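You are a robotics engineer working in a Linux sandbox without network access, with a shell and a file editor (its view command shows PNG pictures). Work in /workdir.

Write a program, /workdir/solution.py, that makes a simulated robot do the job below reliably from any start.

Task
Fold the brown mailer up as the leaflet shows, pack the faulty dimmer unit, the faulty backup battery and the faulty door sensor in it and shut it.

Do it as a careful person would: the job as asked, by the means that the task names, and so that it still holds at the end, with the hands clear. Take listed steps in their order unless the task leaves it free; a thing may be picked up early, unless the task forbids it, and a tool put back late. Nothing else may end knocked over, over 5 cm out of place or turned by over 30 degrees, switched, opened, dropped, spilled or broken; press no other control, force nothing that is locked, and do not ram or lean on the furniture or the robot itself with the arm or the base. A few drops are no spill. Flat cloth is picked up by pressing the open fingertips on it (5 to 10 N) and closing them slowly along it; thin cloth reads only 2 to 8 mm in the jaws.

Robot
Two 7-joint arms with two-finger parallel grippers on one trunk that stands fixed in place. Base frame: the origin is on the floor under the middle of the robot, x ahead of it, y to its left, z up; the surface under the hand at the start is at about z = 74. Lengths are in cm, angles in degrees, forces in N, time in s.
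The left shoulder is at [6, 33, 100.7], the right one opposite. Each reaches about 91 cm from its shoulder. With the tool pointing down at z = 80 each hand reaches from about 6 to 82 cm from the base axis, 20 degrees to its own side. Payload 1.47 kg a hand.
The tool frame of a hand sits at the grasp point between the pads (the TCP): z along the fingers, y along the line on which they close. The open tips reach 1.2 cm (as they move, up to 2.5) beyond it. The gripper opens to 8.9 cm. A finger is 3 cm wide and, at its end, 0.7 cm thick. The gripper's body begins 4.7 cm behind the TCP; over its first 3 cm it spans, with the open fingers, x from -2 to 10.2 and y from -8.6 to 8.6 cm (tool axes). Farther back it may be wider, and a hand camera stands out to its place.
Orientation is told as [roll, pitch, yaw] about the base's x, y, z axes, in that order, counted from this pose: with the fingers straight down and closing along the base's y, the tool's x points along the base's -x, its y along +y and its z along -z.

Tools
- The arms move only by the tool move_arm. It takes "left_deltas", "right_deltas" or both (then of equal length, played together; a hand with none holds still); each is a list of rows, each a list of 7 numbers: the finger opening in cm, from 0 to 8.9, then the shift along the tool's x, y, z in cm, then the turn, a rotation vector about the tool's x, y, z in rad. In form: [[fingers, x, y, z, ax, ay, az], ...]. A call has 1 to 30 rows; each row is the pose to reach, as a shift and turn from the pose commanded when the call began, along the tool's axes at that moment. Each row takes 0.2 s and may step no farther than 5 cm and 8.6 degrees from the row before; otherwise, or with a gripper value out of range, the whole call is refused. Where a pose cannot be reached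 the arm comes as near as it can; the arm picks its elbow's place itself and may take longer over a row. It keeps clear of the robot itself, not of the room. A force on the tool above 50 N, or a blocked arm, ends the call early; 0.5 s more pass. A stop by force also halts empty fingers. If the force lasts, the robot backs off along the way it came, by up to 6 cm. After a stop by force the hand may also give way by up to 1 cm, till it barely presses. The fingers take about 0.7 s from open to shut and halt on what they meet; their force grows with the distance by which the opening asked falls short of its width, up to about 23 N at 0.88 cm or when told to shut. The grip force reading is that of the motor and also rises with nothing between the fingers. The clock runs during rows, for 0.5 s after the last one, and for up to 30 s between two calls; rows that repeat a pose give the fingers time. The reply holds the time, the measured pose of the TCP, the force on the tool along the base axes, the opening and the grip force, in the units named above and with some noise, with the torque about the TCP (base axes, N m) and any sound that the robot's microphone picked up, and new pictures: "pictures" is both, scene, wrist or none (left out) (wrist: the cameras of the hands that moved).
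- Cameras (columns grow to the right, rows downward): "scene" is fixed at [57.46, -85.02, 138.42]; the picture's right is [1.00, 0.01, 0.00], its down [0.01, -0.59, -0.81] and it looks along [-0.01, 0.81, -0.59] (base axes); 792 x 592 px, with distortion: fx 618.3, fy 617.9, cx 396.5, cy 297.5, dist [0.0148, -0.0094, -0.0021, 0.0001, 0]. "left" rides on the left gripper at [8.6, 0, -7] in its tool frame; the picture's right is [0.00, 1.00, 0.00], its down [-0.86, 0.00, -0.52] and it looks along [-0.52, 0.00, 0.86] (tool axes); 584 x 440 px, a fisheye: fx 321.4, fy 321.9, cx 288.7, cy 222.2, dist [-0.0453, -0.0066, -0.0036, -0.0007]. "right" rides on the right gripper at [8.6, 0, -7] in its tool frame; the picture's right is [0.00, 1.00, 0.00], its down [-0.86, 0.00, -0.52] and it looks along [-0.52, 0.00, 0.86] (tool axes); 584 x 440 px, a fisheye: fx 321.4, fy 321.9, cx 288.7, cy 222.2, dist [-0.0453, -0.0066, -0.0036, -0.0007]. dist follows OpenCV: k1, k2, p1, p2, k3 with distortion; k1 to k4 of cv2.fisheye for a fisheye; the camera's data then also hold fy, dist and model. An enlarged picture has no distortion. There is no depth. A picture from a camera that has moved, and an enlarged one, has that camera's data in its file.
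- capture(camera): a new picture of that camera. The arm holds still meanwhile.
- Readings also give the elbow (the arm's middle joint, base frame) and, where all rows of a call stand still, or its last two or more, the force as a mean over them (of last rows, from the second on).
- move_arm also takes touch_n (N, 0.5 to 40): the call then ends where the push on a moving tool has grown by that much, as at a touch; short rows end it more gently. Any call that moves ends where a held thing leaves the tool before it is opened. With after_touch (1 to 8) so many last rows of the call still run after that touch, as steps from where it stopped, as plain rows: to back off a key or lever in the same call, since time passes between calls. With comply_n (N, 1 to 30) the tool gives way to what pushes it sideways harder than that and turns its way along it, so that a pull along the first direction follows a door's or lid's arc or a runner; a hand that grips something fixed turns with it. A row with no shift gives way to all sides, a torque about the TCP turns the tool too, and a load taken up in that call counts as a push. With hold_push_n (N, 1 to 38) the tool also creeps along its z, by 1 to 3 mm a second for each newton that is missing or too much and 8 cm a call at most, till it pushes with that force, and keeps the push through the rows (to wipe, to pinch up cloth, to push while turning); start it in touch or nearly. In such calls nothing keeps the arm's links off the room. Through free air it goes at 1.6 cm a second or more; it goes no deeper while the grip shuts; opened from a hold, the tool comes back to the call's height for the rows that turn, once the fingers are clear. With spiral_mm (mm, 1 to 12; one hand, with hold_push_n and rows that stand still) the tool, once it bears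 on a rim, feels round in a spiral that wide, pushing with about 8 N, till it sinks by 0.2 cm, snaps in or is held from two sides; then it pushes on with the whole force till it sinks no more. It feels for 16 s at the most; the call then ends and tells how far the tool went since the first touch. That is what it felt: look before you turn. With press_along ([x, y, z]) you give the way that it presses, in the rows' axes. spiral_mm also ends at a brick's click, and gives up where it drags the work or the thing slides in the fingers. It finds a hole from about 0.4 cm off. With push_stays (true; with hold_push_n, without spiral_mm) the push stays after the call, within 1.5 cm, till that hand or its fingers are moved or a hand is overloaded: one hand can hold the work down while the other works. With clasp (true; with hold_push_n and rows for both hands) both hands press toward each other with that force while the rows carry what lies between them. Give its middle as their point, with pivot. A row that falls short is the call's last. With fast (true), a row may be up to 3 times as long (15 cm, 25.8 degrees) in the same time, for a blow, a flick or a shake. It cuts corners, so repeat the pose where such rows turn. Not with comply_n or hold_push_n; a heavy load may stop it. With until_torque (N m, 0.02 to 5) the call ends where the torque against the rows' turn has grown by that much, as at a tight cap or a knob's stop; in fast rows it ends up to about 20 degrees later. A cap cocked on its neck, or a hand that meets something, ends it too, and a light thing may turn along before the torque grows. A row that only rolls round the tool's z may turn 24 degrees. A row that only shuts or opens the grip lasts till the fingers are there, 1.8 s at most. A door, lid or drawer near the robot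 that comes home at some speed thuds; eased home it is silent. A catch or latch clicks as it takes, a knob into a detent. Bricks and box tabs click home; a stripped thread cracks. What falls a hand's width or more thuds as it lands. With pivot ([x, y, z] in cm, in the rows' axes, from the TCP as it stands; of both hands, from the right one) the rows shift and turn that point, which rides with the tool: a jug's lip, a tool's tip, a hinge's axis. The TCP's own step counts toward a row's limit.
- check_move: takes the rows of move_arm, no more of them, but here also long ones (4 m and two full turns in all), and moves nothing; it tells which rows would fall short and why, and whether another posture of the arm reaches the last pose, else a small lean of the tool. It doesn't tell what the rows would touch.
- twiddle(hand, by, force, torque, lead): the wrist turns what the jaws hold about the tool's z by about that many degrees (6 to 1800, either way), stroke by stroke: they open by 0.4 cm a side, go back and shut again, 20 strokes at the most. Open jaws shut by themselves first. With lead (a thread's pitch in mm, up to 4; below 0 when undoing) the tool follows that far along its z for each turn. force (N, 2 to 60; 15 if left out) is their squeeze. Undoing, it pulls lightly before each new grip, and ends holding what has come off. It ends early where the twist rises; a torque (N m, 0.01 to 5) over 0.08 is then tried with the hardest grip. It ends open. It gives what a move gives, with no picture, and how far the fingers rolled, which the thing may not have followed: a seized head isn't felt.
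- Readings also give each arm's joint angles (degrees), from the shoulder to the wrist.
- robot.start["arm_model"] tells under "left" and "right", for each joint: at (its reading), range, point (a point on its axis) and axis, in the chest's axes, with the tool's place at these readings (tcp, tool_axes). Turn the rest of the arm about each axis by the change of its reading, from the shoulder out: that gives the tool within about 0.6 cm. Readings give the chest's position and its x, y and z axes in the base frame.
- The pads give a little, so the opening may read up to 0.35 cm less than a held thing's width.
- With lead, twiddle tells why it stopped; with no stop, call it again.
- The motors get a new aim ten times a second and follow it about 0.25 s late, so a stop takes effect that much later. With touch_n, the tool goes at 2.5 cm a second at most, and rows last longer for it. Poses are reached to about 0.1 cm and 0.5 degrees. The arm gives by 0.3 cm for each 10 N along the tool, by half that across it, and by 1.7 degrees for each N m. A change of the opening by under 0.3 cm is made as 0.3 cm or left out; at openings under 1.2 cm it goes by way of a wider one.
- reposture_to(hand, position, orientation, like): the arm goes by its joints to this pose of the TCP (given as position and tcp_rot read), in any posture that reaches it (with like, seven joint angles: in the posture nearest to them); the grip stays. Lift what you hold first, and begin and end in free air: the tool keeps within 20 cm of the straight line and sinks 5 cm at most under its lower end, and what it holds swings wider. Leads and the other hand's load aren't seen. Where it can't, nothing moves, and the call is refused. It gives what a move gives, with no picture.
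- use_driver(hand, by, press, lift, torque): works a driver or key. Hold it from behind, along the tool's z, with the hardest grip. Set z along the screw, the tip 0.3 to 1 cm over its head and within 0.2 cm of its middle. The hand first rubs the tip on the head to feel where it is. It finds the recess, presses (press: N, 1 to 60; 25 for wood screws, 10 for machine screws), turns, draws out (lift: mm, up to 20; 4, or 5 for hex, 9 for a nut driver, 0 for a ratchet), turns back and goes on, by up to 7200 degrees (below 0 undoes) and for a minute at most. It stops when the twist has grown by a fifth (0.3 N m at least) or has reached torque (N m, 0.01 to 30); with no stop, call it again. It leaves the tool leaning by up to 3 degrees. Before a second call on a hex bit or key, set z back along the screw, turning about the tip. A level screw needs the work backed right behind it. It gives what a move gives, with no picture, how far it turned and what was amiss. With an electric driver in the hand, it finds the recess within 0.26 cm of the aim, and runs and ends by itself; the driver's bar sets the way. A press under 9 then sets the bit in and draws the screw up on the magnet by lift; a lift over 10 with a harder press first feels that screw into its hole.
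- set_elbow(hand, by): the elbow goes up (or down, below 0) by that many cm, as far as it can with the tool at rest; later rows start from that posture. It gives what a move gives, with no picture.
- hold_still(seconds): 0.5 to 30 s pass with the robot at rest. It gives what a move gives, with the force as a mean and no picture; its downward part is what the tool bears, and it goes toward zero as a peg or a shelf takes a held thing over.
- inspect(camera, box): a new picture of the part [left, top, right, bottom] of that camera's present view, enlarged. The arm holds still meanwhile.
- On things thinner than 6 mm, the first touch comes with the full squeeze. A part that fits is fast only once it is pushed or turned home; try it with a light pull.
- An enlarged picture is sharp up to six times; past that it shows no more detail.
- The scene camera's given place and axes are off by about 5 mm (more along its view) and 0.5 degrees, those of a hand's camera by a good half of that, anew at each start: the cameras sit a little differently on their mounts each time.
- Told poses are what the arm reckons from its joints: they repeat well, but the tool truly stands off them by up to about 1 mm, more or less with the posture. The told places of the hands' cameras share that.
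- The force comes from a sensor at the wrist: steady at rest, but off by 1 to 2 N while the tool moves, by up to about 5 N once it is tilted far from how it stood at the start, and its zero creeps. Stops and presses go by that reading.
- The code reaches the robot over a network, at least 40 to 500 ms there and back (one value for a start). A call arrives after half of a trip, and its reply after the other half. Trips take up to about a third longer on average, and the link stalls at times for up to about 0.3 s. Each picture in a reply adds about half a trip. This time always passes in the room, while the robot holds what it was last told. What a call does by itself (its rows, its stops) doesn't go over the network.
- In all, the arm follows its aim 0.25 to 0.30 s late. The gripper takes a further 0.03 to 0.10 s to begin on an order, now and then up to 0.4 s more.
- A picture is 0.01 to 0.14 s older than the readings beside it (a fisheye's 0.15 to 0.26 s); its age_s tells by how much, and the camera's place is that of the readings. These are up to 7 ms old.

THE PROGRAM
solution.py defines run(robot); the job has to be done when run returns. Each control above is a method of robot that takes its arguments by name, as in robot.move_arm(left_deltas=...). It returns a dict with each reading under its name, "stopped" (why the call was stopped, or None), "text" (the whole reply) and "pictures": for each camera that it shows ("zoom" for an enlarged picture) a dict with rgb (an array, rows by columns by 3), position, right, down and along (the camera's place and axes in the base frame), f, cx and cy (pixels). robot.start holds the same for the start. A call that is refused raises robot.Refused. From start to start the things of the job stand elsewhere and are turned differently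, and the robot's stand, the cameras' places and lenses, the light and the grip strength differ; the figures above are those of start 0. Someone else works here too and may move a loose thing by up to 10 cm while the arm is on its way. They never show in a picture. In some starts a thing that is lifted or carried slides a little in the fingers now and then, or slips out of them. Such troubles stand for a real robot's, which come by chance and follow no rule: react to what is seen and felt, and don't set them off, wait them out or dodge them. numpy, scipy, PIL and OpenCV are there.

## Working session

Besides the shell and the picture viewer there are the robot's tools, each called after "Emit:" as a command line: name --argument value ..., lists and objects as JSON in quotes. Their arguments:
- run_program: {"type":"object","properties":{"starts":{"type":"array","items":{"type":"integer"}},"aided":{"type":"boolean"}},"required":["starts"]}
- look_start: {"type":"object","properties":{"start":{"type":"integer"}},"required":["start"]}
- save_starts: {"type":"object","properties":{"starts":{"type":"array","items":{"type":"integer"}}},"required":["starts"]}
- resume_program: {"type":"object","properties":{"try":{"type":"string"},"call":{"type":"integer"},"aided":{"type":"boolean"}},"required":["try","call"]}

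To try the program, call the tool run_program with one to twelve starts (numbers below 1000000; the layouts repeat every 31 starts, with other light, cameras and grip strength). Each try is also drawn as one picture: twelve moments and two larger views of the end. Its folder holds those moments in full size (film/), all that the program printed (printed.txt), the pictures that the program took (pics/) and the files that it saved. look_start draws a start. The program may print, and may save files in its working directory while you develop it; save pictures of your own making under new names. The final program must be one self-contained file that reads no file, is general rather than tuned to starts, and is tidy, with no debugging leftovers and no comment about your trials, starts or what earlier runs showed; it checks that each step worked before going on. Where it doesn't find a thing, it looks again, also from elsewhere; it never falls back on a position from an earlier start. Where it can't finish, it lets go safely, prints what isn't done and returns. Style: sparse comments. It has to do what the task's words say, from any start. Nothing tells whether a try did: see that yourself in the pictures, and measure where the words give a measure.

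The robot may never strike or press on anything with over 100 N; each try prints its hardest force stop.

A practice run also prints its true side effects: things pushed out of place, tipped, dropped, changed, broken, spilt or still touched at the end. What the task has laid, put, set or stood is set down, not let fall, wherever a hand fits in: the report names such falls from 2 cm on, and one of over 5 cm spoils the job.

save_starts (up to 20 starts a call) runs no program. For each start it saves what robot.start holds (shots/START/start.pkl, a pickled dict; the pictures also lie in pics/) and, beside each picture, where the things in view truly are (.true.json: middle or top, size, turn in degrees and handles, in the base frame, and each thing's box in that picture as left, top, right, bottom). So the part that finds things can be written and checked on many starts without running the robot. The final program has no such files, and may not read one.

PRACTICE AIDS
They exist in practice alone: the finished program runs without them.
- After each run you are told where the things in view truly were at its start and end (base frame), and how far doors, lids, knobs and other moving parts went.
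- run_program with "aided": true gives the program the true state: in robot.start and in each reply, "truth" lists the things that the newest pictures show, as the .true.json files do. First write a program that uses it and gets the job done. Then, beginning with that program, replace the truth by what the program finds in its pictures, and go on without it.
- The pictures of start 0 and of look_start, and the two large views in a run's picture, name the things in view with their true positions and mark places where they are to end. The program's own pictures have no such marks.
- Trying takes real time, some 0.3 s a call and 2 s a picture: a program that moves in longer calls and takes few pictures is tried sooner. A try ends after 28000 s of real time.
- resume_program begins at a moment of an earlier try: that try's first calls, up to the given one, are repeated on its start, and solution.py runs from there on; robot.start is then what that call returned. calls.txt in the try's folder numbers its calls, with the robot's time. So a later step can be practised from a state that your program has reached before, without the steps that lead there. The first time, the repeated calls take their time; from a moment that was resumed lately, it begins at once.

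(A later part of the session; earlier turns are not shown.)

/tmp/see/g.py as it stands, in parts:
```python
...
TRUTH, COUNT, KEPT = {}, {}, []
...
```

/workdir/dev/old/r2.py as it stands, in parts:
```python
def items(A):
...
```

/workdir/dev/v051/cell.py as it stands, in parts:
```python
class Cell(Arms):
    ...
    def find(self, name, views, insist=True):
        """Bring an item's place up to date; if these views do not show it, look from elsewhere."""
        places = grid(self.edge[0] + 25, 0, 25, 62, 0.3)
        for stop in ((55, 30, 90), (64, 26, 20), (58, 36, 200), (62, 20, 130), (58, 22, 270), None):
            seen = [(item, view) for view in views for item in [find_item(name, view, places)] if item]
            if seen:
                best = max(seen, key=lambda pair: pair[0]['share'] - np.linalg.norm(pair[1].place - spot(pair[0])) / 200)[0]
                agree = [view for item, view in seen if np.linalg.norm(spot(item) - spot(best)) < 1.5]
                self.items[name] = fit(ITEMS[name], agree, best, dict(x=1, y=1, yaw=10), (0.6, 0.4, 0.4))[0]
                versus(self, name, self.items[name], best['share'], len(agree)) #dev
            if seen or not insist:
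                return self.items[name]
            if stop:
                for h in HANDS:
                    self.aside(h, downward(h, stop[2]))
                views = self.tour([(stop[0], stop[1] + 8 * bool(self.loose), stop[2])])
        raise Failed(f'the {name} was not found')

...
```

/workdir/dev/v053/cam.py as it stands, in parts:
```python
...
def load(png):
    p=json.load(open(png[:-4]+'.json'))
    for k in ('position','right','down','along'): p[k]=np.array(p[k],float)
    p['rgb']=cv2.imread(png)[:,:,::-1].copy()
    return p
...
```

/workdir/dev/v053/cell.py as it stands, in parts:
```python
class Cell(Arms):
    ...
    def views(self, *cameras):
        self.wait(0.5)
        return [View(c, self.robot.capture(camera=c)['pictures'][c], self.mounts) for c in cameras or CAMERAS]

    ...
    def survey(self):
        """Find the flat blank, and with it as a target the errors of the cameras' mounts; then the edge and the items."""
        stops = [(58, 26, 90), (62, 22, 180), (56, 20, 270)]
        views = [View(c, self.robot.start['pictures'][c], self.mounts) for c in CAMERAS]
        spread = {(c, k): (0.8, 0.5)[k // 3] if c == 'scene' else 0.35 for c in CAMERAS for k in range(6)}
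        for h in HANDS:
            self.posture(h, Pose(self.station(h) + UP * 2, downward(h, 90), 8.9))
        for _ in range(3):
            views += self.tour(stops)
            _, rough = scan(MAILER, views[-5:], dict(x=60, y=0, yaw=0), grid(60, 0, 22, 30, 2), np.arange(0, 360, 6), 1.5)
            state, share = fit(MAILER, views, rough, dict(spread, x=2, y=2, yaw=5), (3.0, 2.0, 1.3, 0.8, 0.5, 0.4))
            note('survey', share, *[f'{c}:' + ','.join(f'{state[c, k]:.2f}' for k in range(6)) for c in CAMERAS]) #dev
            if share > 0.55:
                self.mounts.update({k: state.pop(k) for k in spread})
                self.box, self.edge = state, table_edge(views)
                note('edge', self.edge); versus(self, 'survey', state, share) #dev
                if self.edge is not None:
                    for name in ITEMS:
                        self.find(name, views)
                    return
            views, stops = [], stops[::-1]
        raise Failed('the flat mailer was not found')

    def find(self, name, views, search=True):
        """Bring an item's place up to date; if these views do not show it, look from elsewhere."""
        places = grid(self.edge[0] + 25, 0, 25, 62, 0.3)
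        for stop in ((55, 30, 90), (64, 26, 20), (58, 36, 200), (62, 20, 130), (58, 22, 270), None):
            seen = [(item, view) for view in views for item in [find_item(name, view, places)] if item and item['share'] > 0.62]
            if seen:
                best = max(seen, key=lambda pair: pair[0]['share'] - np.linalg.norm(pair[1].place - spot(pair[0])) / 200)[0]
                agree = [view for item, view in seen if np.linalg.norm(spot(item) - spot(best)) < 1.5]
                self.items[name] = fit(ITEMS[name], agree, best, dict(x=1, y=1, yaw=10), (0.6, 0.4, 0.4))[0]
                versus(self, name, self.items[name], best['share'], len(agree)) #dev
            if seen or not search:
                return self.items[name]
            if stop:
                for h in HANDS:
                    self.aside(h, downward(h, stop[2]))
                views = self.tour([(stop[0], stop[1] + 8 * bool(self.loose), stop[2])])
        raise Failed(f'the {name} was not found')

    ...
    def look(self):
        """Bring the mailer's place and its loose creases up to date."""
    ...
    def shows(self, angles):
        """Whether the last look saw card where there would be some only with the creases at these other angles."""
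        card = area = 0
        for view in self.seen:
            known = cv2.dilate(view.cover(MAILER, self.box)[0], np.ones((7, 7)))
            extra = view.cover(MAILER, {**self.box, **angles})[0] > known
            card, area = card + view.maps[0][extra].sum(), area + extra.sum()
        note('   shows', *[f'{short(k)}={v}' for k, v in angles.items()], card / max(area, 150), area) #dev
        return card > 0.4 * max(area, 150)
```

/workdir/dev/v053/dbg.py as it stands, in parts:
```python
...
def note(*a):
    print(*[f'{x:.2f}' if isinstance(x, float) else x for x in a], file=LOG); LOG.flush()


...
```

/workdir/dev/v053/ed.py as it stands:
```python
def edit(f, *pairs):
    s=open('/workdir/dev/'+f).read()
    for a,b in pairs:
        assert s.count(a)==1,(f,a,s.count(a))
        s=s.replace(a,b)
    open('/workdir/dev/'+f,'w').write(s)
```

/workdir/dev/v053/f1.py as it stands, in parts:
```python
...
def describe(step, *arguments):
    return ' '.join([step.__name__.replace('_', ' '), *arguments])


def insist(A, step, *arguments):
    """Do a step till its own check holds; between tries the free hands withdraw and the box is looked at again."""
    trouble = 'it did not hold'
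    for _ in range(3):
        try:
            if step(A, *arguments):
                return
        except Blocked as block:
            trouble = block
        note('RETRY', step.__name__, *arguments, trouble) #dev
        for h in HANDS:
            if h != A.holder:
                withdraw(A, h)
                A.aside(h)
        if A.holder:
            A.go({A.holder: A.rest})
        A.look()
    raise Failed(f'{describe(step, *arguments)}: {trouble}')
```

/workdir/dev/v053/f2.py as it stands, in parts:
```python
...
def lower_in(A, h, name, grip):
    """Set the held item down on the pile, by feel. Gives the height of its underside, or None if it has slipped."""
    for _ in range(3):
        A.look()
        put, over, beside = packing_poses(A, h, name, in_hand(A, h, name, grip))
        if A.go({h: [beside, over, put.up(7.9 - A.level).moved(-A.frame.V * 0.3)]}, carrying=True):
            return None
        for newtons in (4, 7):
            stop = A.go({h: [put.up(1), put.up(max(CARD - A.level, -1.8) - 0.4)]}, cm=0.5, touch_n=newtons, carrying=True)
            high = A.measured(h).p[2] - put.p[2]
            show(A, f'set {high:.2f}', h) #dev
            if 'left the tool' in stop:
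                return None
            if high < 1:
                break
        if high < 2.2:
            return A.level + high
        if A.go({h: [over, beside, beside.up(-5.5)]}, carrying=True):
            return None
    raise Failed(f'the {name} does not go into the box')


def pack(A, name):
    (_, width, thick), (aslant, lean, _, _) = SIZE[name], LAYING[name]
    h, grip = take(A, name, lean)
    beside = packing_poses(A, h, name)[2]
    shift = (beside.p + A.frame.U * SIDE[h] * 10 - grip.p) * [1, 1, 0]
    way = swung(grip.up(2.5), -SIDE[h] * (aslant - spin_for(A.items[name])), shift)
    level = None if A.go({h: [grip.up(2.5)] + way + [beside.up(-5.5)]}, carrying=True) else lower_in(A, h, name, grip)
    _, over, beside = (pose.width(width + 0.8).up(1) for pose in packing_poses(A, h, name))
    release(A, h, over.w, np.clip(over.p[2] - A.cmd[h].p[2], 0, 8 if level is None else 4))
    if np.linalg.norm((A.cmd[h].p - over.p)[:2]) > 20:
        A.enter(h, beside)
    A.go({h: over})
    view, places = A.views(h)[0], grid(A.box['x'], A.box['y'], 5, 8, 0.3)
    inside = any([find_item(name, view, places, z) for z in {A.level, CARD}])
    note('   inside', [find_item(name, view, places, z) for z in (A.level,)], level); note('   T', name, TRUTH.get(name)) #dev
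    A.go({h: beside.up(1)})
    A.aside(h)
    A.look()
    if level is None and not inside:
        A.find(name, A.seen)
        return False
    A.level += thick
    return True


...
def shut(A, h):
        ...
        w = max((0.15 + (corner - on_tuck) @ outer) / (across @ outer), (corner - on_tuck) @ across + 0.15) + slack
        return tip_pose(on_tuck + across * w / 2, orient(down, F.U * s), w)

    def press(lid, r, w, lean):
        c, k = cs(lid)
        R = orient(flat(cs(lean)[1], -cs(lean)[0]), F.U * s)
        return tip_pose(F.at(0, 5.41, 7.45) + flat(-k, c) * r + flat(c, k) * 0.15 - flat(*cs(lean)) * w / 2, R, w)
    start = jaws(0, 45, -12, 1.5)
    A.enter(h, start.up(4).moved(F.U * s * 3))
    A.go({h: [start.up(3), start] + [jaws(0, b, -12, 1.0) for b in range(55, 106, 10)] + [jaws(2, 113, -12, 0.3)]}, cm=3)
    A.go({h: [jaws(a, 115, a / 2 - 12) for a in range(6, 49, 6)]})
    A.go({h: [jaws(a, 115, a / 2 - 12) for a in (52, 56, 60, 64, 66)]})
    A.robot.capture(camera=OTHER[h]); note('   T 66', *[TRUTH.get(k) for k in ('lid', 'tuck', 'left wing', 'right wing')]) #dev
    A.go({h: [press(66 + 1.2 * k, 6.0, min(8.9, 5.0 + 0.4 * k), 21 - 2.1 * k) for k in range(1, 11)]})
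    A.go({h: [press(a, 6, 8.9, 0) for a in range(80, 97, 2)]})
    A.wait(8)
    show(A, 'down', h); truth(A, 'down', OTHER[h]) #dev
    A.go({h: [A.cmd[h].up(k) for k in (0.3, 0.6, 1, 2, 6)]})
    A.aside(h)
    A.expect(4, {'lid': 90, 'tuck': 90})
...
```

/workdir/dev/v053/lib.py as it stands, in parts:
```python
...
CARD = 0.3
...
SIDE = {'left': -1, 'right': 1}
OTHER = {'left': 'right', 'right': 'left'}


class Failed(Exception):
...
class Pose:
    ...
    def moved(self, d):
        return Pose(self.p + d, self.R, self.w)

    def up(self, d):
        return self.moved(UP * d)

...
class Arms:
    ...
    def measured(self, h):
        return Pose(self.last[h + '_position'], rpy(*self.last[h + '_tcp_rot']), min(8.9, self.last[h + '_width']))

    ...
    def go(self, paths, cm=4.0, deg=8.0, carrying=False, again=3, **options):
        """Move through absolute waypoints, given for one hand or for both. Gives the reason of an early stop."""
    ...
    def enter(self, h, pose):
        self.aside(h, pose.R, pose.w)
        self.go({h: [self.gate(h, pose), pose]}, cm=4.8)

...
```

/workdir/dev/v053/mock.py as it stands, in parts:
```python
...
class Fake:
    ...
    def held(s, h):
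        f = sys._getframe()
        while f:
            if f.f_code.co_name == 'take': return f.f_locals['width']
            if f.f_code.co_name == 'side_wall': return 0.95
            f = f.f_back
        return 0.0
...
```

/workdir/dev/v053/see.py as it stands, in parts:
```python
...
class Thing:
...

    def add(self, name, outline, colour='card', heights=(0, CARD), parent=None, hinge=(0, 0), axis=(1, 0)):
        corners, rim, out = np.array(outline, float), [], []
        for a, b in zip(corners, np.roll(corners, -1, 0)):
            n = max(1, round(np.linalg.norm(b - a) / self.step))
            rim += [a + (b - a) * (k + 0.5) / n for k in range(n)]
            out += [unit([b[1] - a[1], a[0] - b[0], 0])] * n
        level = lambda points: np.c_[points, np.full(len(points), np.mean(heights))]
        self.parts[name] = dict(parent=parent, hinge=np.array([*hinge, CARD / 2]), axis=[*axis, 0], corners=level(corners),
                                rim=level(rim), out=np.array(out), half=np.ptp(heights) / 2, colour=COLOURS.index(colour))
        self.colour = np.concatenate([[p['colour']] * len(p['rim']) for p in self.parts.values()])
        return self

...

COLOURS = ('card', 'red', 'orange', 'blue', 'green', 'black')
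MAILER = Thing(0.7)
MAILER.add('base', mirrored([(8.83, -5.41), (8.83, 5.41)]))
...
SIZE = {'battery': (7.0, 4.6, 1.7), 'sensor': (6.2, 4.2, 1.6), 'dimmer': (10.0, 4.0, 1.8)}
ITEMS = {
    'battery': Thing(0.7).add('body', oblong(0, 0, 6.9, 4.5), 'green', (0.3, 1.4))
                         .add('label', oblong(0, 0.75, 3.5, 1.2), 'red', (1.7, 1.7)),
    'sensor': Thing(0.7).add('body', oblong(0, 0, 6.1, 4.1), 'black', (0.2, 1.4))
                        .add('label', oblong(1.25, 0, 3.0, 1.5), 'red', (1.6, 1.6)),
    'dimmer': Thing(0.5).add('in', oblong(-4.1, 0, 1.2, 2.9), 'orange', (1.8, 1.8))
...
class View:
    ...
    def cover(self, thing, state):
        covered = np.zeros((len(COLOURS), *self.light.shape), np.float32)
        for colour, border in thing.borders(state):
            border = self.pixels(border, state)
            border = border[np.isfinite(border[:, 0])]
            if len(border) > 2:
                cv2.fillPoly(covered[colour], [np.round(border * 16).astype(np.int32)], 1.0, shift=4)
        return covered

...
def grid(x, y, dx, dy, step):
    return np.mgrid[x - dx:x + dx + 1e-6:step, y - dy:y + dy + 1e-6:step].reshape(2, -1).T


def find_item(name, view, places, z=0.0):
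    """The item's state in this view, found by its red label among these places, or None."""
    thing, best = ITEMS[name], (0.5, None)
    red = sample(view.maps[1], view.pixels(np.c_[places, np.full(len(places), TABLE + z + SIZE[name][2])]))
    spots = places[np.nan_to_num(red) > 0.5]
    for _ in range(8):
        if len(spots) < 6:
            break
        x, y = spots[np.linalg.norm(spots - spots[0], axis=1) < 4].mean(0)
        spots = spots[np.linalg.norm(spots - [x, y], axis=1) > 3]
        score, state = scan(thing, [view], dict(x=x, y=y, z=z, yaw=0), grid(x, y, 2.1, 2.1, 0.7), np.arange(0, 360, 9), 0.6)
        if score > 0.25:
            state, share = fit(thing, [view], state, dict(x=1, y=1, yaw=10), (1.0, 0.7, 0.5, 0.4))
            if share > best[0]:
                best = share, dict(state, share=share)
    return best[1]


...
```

View /workdir/v/m.png

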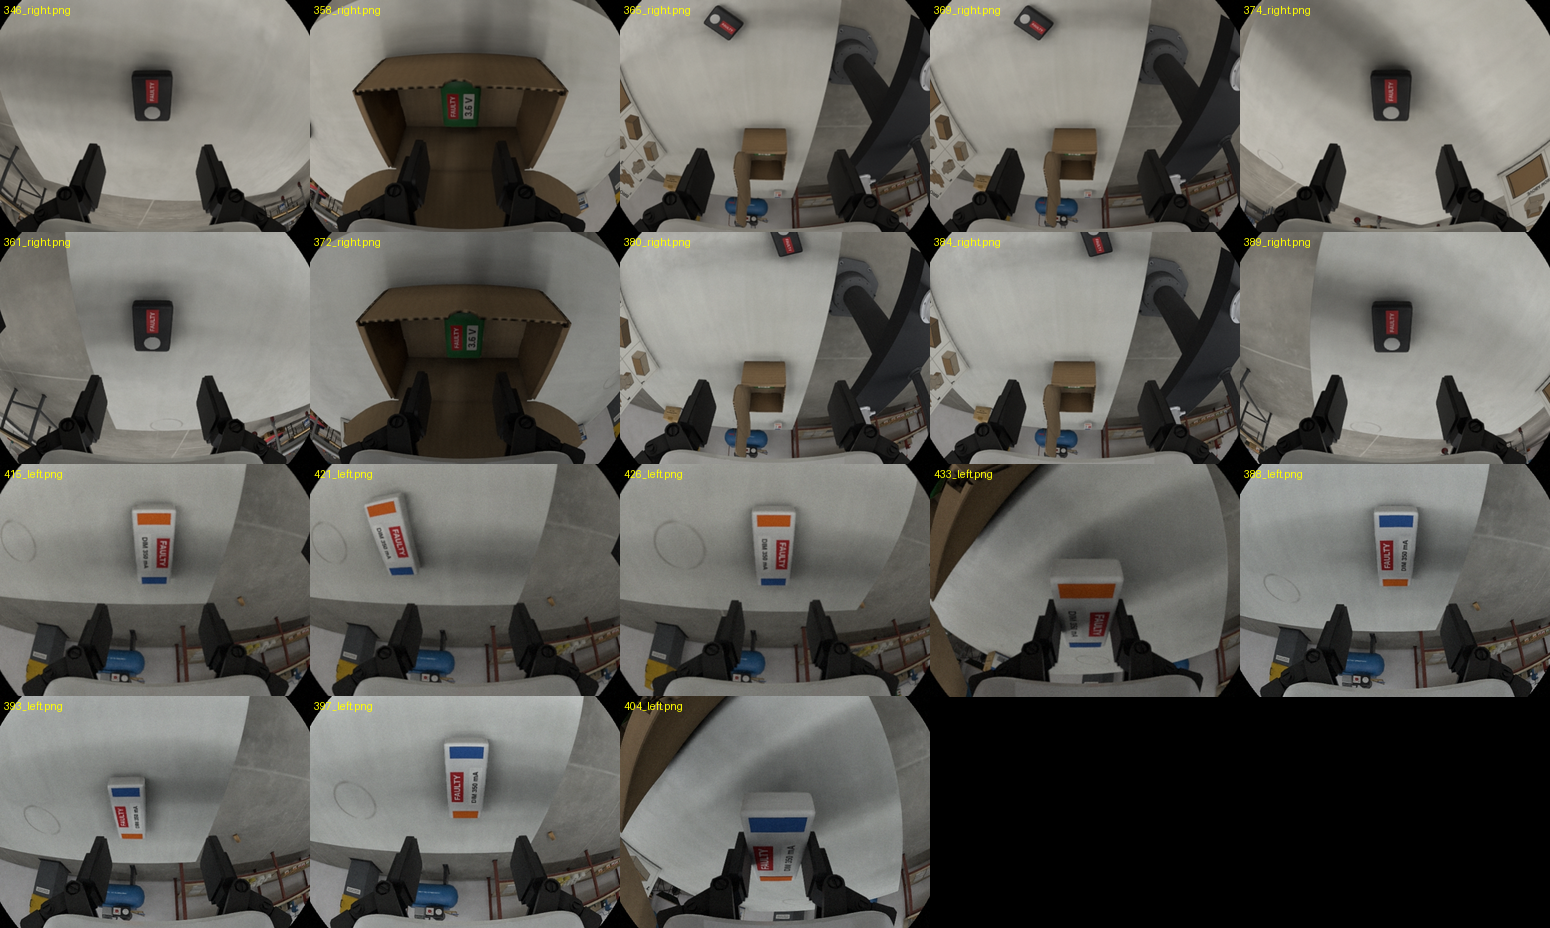

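```bash
cd /workdir; ls runs/*/pics/*zoom*.png 2>/dev/null | head -8; ls v | head -40; grep -h "set [-0-9]" runs/052_start*/log.txt | cut -c1-110 | awk '{print $3, $(NF>7?NF:NF)}' | head -5; grep -h "\] set " runs/052_start*/log.txt runs/051_start*/log.txt | grep -o " w[0-9.]*" | sort | uniq -c | awk '{printf "%s:%s ",$2,$1}'; echo; grep -h "inside" runs/052_start*/log.txt | cut -c1-16 | sort | uniq -c; grep -h "inside" runs/052_start*/log.txt | grep -o "'share': np.float64([0-9.]\{1,4\}" | cut -d'(' -f2 | sort | tr '\n' ' '
```

```text
runs/003_start21/pics/001_zoom.png
runs/003_start21/pics/002_zoom.png
runs/003_start21/pics/003_zoom.png
runs/003_start21/pics/004_zoom.png
runs/003_start21/pics/005_zoom.png
runs/003_start21/pics/006_zoom.png
runs/003_start21/pics/007_zoom.png
runs/004_start13/pics/020_zoom.png
a.png
in_a.png
in_b.png
in_c.png
leaf.png
m.png
m0.png
m1.png
m2.png
o.png
0.04 (l
-0.03 (r
-0.01 (l
0.06 (l
0.05 (r
w3.99:5 w4.00:18 w4.01:1 w4.19:4 w4.20:10 w4.21:3 w4.22:4 w4.59:5 w4.60:11 w4.61:5 
     13    inside [None]
     24    inside [{'x':
0.82 0.82 0.82 0.82 0.82 0.82 0.82 0.82 0.82 0.82 0.82 0.82 1.0 1.0 1.0 1.0 1.0 1.0 1.0 1.0 1.0 1.0 1.0 1.0 
```

View /workdir/v/leaf.png

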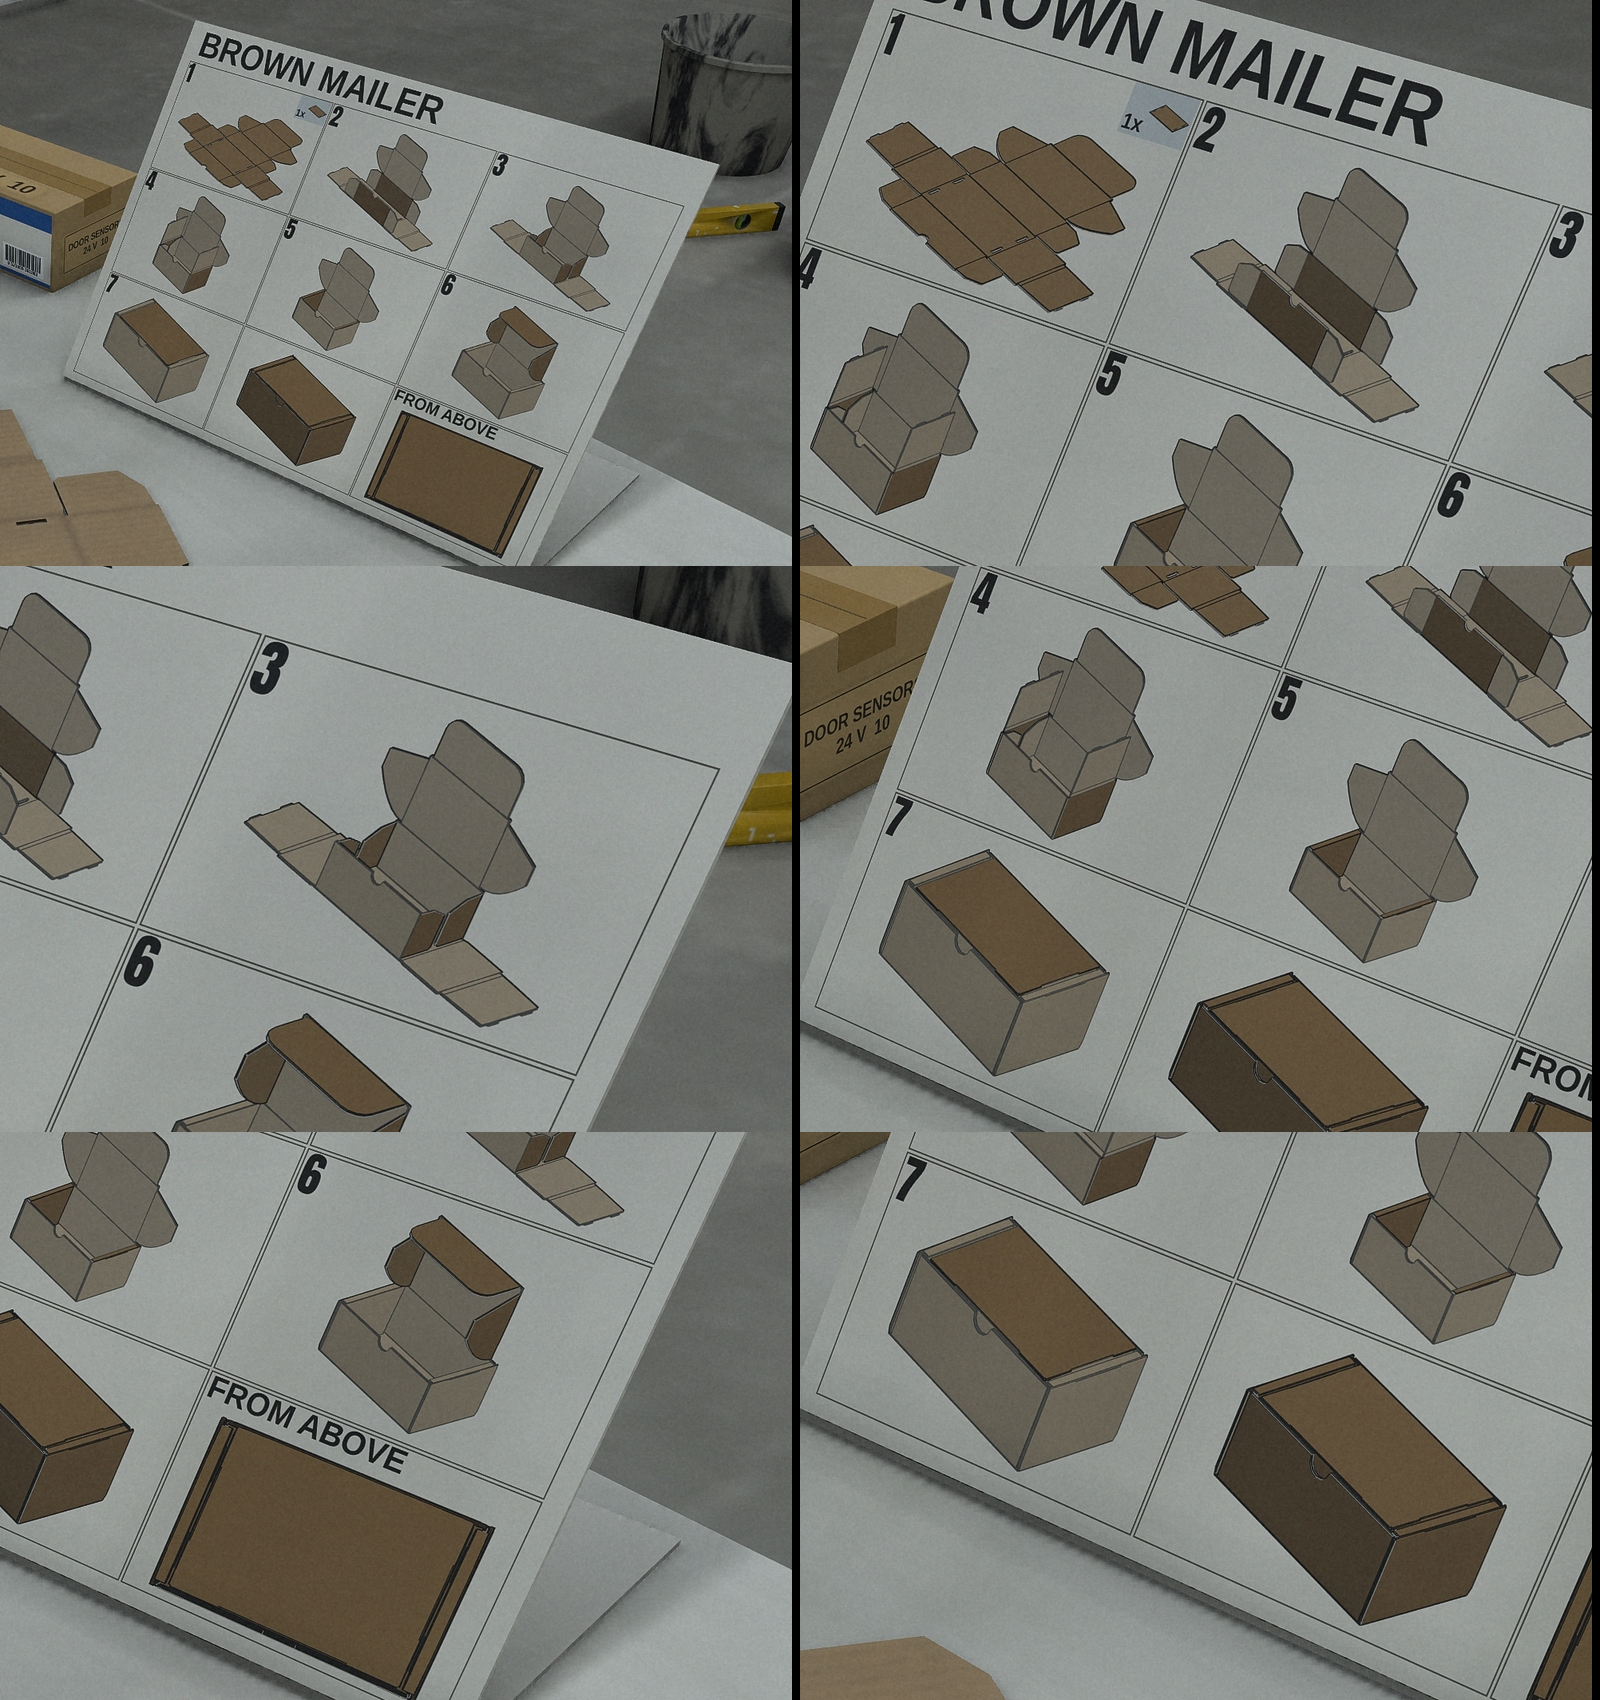

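```bash
cd /workdir; grep -h -A1 "inside \[None" runs/052_start*/log.txt | grep -v "^--" | cut -c1-120 | head -12
```

```text
   inside [None] 1.97
   T sensor {'x': 54.0, 'y': -0.2, 'z': 76.8, 'yaw': 179.0, 'tilt': 0}
   inside [None] 2.05
   T sensor {'x': 54.3, 'y': 0.1, 'z': 76.8, 'yaw': 0.0, 'tilt': 0}
   inside [None] 2.06
   T sensor {'x': 54.5, 'y': -0.1, 'z': 76.8, 'yaw': -1.0, 'tilt': 0}
   inside [None] 2.02
   T sensor {'x': 54.6, 'y': -0.4, 'z': 76.8, 'yaw': 2.0, 'tilt': 0}
   inside [None] 1.99
   T sensor {'x': 54.3, 'y': -0.9, 'z': 76.8, 'yaw': -1.0, 'tilt': 0}
   inside [None] 2.02
   T sensor {'x': 54.6, 'y': -0.7, 'z': 76.8, 'yaw': 178.0, 'tilt': 0}
```

```bash
cd /workdir; cat > /tmp/tin.py <<'E'
import glob, json, sys, numpy as np
from PIL import Image
S={}; exec(open('/workdir/solution.py').read(),S)
X={400:54,401:54,402:54,405:54,409:54,410:60,411:54,416:56,419:54,421:56,429:54,430:54}
def view(f):
    j=json.load(open(f)); j['rgb']=np.array(Image.open(f[:-4]+'png').convert('RGB')); return S['View']('c',j,{})
def variants(v):
    m=v.maps; k=m[5].copy()
    for name,b in (('old',k),('card',k*(1-m[0])),('card+green',k*(1-m[0])*(1-m[4])),('c+g+r',k*(1-np.maximum.reduce(m[:5])))):
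        m[5]=b.astype(np.float32); yield name
out=[]
for d in sorted(glob.glob('/workdir/runs/053_start*')):
    n=int(d[-3:])
    for f in sorted(glob.glob(d+'/pics/*_right.json')):
        j=json.load(open(f)); p=j['position']
        if abs(p[1])<11 and p[2]>88 and j['along'][2]<-0.6 and int(f.split('/')[-1][:3])>300:
            v=view(f); r=[]
            for name in variants(v):
                it=[S['find_item']('sensor',v,S['grid'](X[n],0,5,8,0.3),z) for z in (2.0,0.3)]
                r.append('/'.join('--' if i is None else f"{i['share']*100:.0f}" for i in it))
            print(n,f[-14:-5],*r)
            if len(out)<4: out.append(np.hstack([v.maps[k][60:300,170:410] for k in (0,1,4,5)]+[v.light[60:300,170:410]]))
Image.fromarray((np.clip(np.vstack(out),0,1)*255).astype(np.uint8)).save('/workdir/v/a.png')
E
python3 /tmp/tin.py
```

```text
400 358_right --/-- --/-- --/-- --/--
400 388_right --/-- 95/83 95/83 95/83
401 363_right --/-- 88/79 98/74 93/69
402 378_right --/-- 93/83 93/83 90/81
405 378_right --/-- 95/76 90/60 86/76
409 373_right --/-- 93/83 93/83 93/83
410 439_right --/-- 88/64 90/81 90/81
411 372_right --/-- 52/-- --/-- --/--
411 403_right --/-- 88/69 88/81 88/81
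416 376_right --/-- 88/83 100/83 93/79
419 376_right --/-- 71/69 93/62 93/62
421 377_right --/-- 93/83 95/86 90/86
429 377_right --/-- 95/83 93/83 93/83
430 378_right --/-- 90/67 95/64 90/60
```

View /workdir/v/a.png

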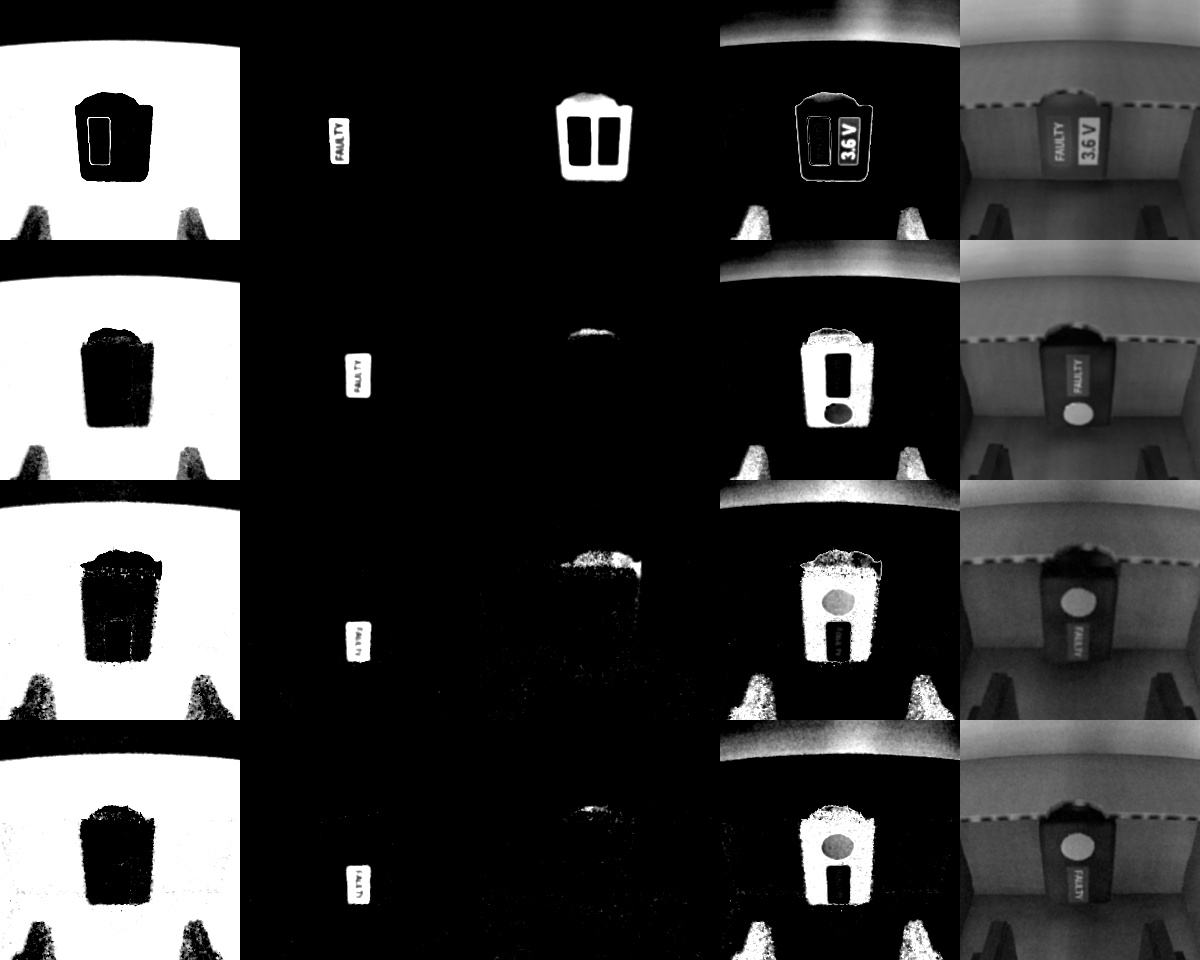

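```bash
cd /workdir; cat > /tmp/ttab.py <<'E'
import glob, json, sys, pickle, numpy as np
from PIL import Image
from multiprocessing import Pool
S={}; exec(open('/workdir/solution.py').read(),S)
def both(v):
    m=v.maps; k=m[5].copy(); r=[]
    for b in (k,k*(1-m[0])*(1-m[4])):
        m[5]=b.astype(np.float32); r.append(S['find_item']('sensor',v,S['grid'](65,0,25,62,0.3)))
    return r
def one(f):
    j=json.load(open(f)); j['rgb']=np.array(Image.open(f[:-4]+'png').convert('RGB'))
    return f,both(S['View']('c',j,{}))
def shot(n):
    st=pickle.load(open(f'/workdir/shots/{n}/start.pkl','rb'))
    return [(f'{n} {c}',both(S['View'](c,st['pictures'][c],{}))) for c in S['CAMERAS']]
fs=[f for d in sorted(glob.glob('/workdir/runs/05[23]_start*')) for f in [g for g in sorted(glob.glob(d+'/pics/*.json')) if 'true' not in g][:24]]
with Pool(4) as p: R=p.map(one,fs)+sum(p.map(shot,range(40)),[])
ok=lambda i: i is not None and i['share']>0.62
import collections
print(collections.Counter((ok(a),ok(b)) for _,(a,b) in R))
d=np.array([(b['share']-a['share'],np.hypot(a['x']-b['x'],a['y']-b['y']),abs(S['wrap'](a['yaw']-b['yaw']))) for _,(a,b) in R if ok(a) and ok(b)])
print(np.percentile(d,[0,1,5,50,95,99,100],axis=0).round(2))
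s=lambda i: None if i is None else tuple(round(float(i[k]),2) for k in ('x','y','share'))
for f,(a,b) in R:
    if ok(a)!=ok(b) or ok(a) and np.hypot(a['x']-b['x'],a['y']-b['y'])>0.3: print(f[-32:],s(a),s(b))
E
OMP_NUM_THREADS=1 timeout 550 python3 /tmp/ttab.py | head -40
```

```text
Counter({(np.True_, np.True_): 393, (False, False): 300, (np.True_, False): 2, (np.False_, np.True_): 1})
[[-0.14  0.    0.  ]
 [-0.07  0.    0.  ]
 [-0.02  0.    0.  ]
 [ 0.    0.    0.  ]
 [ 0.    0.02  0.15]
 [ 0.    0.06  0.57]
 [ 0.04  0.2   2.19]]
s/052_start24/pics/016_left.json (49.07, -35.99, 0.6) (49.07, -35.99, 0.64)
053_start405/pics/000_scene.json (69.93, -28.37, 0.74) None
0 left (52.53, -37.2, 0.81) (52.52, -37.21, 0.51)
```

```bash
cd /workdir; PYTHONPATH=dev python3 - <<'E'
from ed import edit
edit('see.py',("thing, best = ITEMS[name], (0.5, None)","thing, best = ITEMS[name], (0.62, None)"))
edit('cell.py',(" if item and item['share'] > 0.62]"," if item]"))
edit('lib.py',("""        if 'left the tool' in stop:
            return stop if carrying or not again else self.go(rows, cm, deg, again=again - 1, **options)
""","""        if 'left the tool' in stop:
            if carrying:
                print('An item has slipped out of the fingers.')
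            return stop if carrying or not again else self.go(rows, cm, deg, again=again - 1, **options)
"""))
edit('f1.py',("""        note('RETRY', step.__name__, *arguments, trouble) #dev
""","""        note('RETRY', step.__name__, *arguments, trouble) #dev
        print(f'Setback at {describe(step, *arguments)}: {trouble}.')
"""),
("""    trouble = 'it did not hold'
    for _ in range(3):
        try:
""","""    for _ in range(3):
        trouble = 'its check failed'
        try:
"""))
edit('f2.py',
("            if 'left the tool' in stop:\n","            if 'left the tool' in stop or A.measured(h).w < SIZE[name][1] - 1:\n"),
("""def pack(A, name):
""","""def lies_inside(A, h, name):
    view, places = A.views(h)[0], grid(A.box['x'], A.box['y'], 5, 8, 0.3)
    # Everything is dark in the box's shade, so there black is what is neither card nor green.
    view.maps[BLACK] *= (1 - view.maps[BROWN]) * (1 - view.maps[GREEN])
    return any(find_item(name, view, places, z) for z in {A.level, CARD})


def pack(A, name):
"""),
("""    view, places = A.views(h)[0], grid(A.box['x'], A.box['y'], 5, 8, 0.3)
    inside = any([find_item(name, view, places, z) for z in {A.level, CARD}])
    note('   inside', [find_item(name, view, places, z) for z in (A.level,)], level); note('   T', name, TRUTH.get(name)) #dev
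""","""    inside = lies_inside(A, h, name)
    note('   inside', inside, level); note('   T', name, TRUTH.get(name)) #dev
"""),
("""    A.enter(h, start.up(4).moved(F.U * s * 3))
""","""    A.enter(h, start.up(4).moved(F.U * s * 3))
    if np.linalg.norm(A.look().o - F.o) > 1.5:
        return False
"""))
import re
for f in ('see.py','cell.py'):
    s=open('dev/'+f).read()
    s=s.replace("COLOURS = ('card', 'red', 'orange', 'blue', 'green', 'black')\n","")
    s=s.replace("colour='card'","colour=BROWN").replace("colour=COLOURS.index(colour)","colour=colour").replace("len(COLOURS)","len(self.maps)")
    for c in ('red','orange','blue','green','black'): s=s.replace(f"'{c}'",c.upper())
    s=s.replace("maps[0]","maps[BROWN]").replace("maps[1]","maps[RED]")
    s=s.replace("view.cover(MAILER, self.box)[0]","view.cover(MAILER, self.box)[BROWN]").replace("**angles})[0]","**angles})[BROWN]")
    open('dev/'+f,'w').write(s)
edit('lib.py',("OTHER = {'left': 'right', 'right': 'left'}\n","OTHER = {'left': 'right', 'right': 'left'}\nBROWN, RED, ORANGE, BLUE, GREEN, BLACK = range(6)\n"))
E
dev/final.sh; diff dev/v053/solution.py solution.py | grep '^[<>]' | cut -c1-150; awk 'length>130{print FNR": "$0}' solution.py
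sed -i "s/if f.f_code.co_name == 'take': return f.f_locals\['width'\]/if f.f_code.co_name in ('take', 'pack'): return f.f_locals['width']/" dev/mock.py
python3 dev/mock.py 2 | head -3; python3 dev/mock.py 30 0.03 | head -8 | cut -c1-150
python3 - <<'E'
import glob, json, numpy as np
from PIL import Image
S={}; exec(open('/workdir/solution.py').read(),S)
X={400:54,401:54,402:54,405:54,409:54,410:60,411:54,416:56,419:54,421:56,429:54,430:54}
for d in sorted(glob.glob('/workdir/runs/053_start*')):
    n=int(d[-3:]); r=[]
    for f in sorted(glob.glob(d+'/pics/*.json')):
        j=json.load(open(f)); p=j['position']
        if 'scene' not in f and abs(p[1])<11 and p[2]>88 and j['along'][2]<-0.6 and int(f.split('/')[-1][:3])>300:
            j['rgb']=np.array(Image.open(f[:-4]+'png').convert('RGB'))
            class A:
                box=dict(x=X[n],y=0); views=staticmethod(lambda h:[S['View']('c',j,{})])
            t=''
            for name,l in (('battery',0.3),('sensor',2.0),('dimmer',3.6)):
                A.level=l; t+=name[0] if S['lies_inside'](A,'left',name) else '-'
            r.append(t)
    print(n,*r)
print([1000*k+ (L-1000*k)%31 for k,L in enumerate((0,1,3,4,5,9,10,12,14,15,17,19),start=1)])
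print([20000*k+ (L-20000*k)%31 for k,L in enumerate((11,20,21,22,23,24,25,7,4,17,18,16),start=1)])
E
```

```text
> BROWN, RED, ORANGE, BLUE, GREEN, BLACK = range(6)
>             if carrying:
>                 print('An item has slipped out of the fingers.')
<     def add(self, name, outline, colour='card', heights=(0, CARD), parent=None, hinge=(0, 0), axis=(1, 0)):
>     def add(self, name, outline, colour=BROWN, heights=(0, CARD), parent=None, hinge=(0, 0), axis=(1, 0)):
<                                 rim=level(rim), out=np.array(out), half=np.ptp(heights) / 2, colour=COLOURS.index(colour))
>                                 rim=level(rim), out=np.array(out), half=np.ptp(heights) / 2, colour=colour)
< COLOURS = ('card', 'red', 'orange', 'blue', 'green', 'black')
<     'battery': Thing(0.7).add('body', oblong(0, 0, 6.9, 4.5), 'green', (0.3, 1.4))
<                          .add('label', oblong(0, 0.75, 3.5, 1.2), 'red', (1.7, 1.7)),
<     'sensor': Thing(0.7).add('body', oblong(0, 0, 6.1, 4.1), 'black', (0.2, 1.4))
<                         .add('label', oblong(1.25, 0, 3.0, 1.5), 'red', (1.6, 1.6)),
<     'dimmer': Thing(0.5).add('in', oblong(-4.1, 0, 1.2, 2.9), 'orange', (1.8, 1.8))
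<                         .add('out', oblong(4.1, 0, 1.2, 2.9), 'blue', (1.8, 1.8))
<                         .add('label', oblong(0, 0.85, 4.0, 1.25), 'red', (1.8, 1.8))}
>     'battery': Thing(0.7).add('body', oblong(0, 0, 6.9, 4.5), GREEN, (0.3, 1.4))
>                          .add('label', oblong(0, 0.75, 3.5, 1.2), RED, (1.7, 1.7)),
>     'sensor': Thing(0.7).add('body', oblong(0, 0, 6.1, 4.1), BLACK, (0.2, 1.4))
>                         .add('label', oblong(1.25, 0, 3.0, 1.5), RED, (1.6, 1.6)),
>     'dimmer': Thing(0.5).add('in', oblong(-4.1, 0, 1.2, 2.9), ORANGE, (1.8, 1.8))
>                         .add('out', oblong(4.1, 0, 1.2, 2.9), BLUE, (1.8, 1.8))
>                         .add('label', oblong(0, 0.85, 4.0, 1.25), RED, (1.8, 1.8))}
<         covered = np.zeros((len(COLOURS), *self.light.shape), np.float32)
>         covered = np.zeros((len(self.maps), *self.light.shape), np.float32)
<     thing, best = ITEMS[name], (0.5, None)
<     red = sample(view.maps[1], view.pixels(np.c_[places, np.full(len(places), TABLE + z + SIZE[name][2])]))
>     thing, best = ITEMS[name], (0.62, None)
>     red = sample(view.maps[RED], view.pixels(np.c_[places, np.full(len(places), TABLE + z + SIZE[name][2])]))
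<         light, card = sample(view.light, pixels), sample(view.maps[0], pixels)
>         light, card = sample(view.light, pixels), sample(view.maps[BROWN], pixels)
<             seen = [(item, view) for view in views for item in [find_item(name, view, places)] if item and item['share'] > 0.62]
>             seen = [(item, view) for view in views for item in [find_item(name, view, places)] if item]
<             known = cv2.dilate(view.cover(MAILER, self.box)[0], np.ones((7, 7)))
<             extra = view.cover(MAILER, {**self.box, **angles})[0] > known
<             card, area = card + view.maps[0][extra].sum(), area + extra.sum()
>             known = cv2.dilate(view.cover(MAILER, self.box)[BROWN], np.ones((7, 7)))
>             extra = view.cover(MAILER, {**self.box, **angles})[BROWN] > known
>             card, area = card + view.maps[BROWN][extra].sum(), area + extra.sum()
<     trouble = 'it did not hold'
>         trouble = 'its check failed'
>         print(f'Setback at {describe(step, *arguments)}: {trouble}.')
<             if 'left the tool' in stop:
>             if 'left the tool' in stop or A.measured(h).w < SIZE[name][1] - 1:
> def lies_inside(A, h, name):
>     view, places = A.views(h)[0], grid(A.box['x'], A.box['y'], 5, 8, 0.3)
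>     # Everything is dark in the box's shade, so there black is what is neither card nor green.
>     view.maps[BLACK] *= (1 - view.maps[BROWN]) * (1 - view.maps[GREEN])
>     return any(find_item(name, view, places, z) for z in {A.level, CARD})
> 
> 
<     view, places = A.views(h)[0], grid(A.box['x'], A.box['y'], 5, 8, 0.3)
<     inside = any([find_item(name, view, places, z) for z in {A.level, CARD}])
>     inside = lies_inside(A, h, name)
>     if np.linalg.norm(A.look().o - F.o) > 1.5:
>         return False
calls 394 pictures 111 time 589
raise_back:31-63.5 insist:34-65.7 raise_front:30-51.7 let_go:34-51.6 hold_side:34-43.3 shut:35-65.3
Setback at raise back: stopped in row 6 force passed its limit.
Setback at nudge back left: stopped in row 4 force passed its limit.
Setback at hold front right: stopped in row 2 force passed its limit.
Setback at side wall left: stopped in row 2 force passed its limit.
Setback at pack dimmer: stopped in row 6 force passed its limit.
calls 480 pictures 141 time 684
raise_back:31-63.5 let_go:32-63.5 insist:34-65.7 raise_front:30-51.7 hold_front:33-49.0 hold_side:34-43.3 shut:35-65.3
400 b-- b-- -s- --d
401 b-- -s- --d
402 b-- -s- --d
405 b-- -s- --d
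409 b-- -s- --d
410 b-- -s- --d
411 b-- b-- -s- --d
416 --- -s- --d
419 b-- -s- --d
421 b-- -s- --d
429 b-- -s- --d
430 b-- -s- --d
[1023, 2016, 3010, 4003, 5027, 6023, 7016, 8010, 9004, 10028, 11022, 12016]
[20006, 40010, 60006, 80002, 100029, 120025, 140021, 160029, 180021, 200029, 220025, 240018]
```

```bash
cd /workdir; python3 - <<'E'
import glob, json, numpy as np
from PIL import Image
src=open('/workdir/solution.py').read().replace("(0.62, None)","(0.1, None)")
S={}; exec(src,S)
for f,x in (('416/pics/350_left',56),('400/pics/334_left',54),('401/pics/337_left',54),('429/pics/351_left',54),('419/pics/350_left',54),('430/pics/352_left',54),('421/pics/351_left',56)):
    j=json.load(open(f'runs/053_start{f}.json')); j['rgb']=np.array(Image.open(f'runs/053_start{f}.png').convert('RGB'))
    v=S['View']('c',j,{}); i=S['find_item']('battery',v,S['grid'](x,0,5,8,0.3),0.3)
    print(f, i and {k:round(float(a),2) for k,a in i.items()}, (v.maps[4]>0.5).sum(), (v.maps[1]>0.5).sum())
E
```

```text
416/pics/350_left {'x': 57.9, 'y': -0.62, 'z': 0.3, 'yaw': 359.22, 'share': 0.57} 3623 1045
400/pics/334_left {'x': 54.5, 'y': -0.65, 'z': 0.3, 'yaw': 179.23, 'share': 0.83} 4262 1053
401/pics/337_left {'x': 55.1, 'y': -0.22, 'z': 0.3, 'yaw': 357.24, 'share': 0.83} 3875 1092
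429/pics/351_left {'x': 54.34, 'y': -0.41, 'z': 0.3, 'yaw': -0.12, 'share': 0.83} 4016 1095
419/pics/350_left {'x': 54.99, 'y': -0.37, 'z': 0.3, 'yaw': 181.46, 'share': 0.83} 4095 1013
430/pics/352_left {'x': 54.19, 'y': 0.29, 'z': 0.3, 'yaw': 0.72, 'share': 0.83} 4392 1028
421/pics/351_left {'x': 56.91, 'y': -0.6, 'z': 0.3, 'yaw': 0.5, 'share': 0.83} 4113 1032
```

```bash
cd /workdir; mkdir -p dev/v054; cp dev/*.py solution.py dev/v054/
```

```text
(no output)
```

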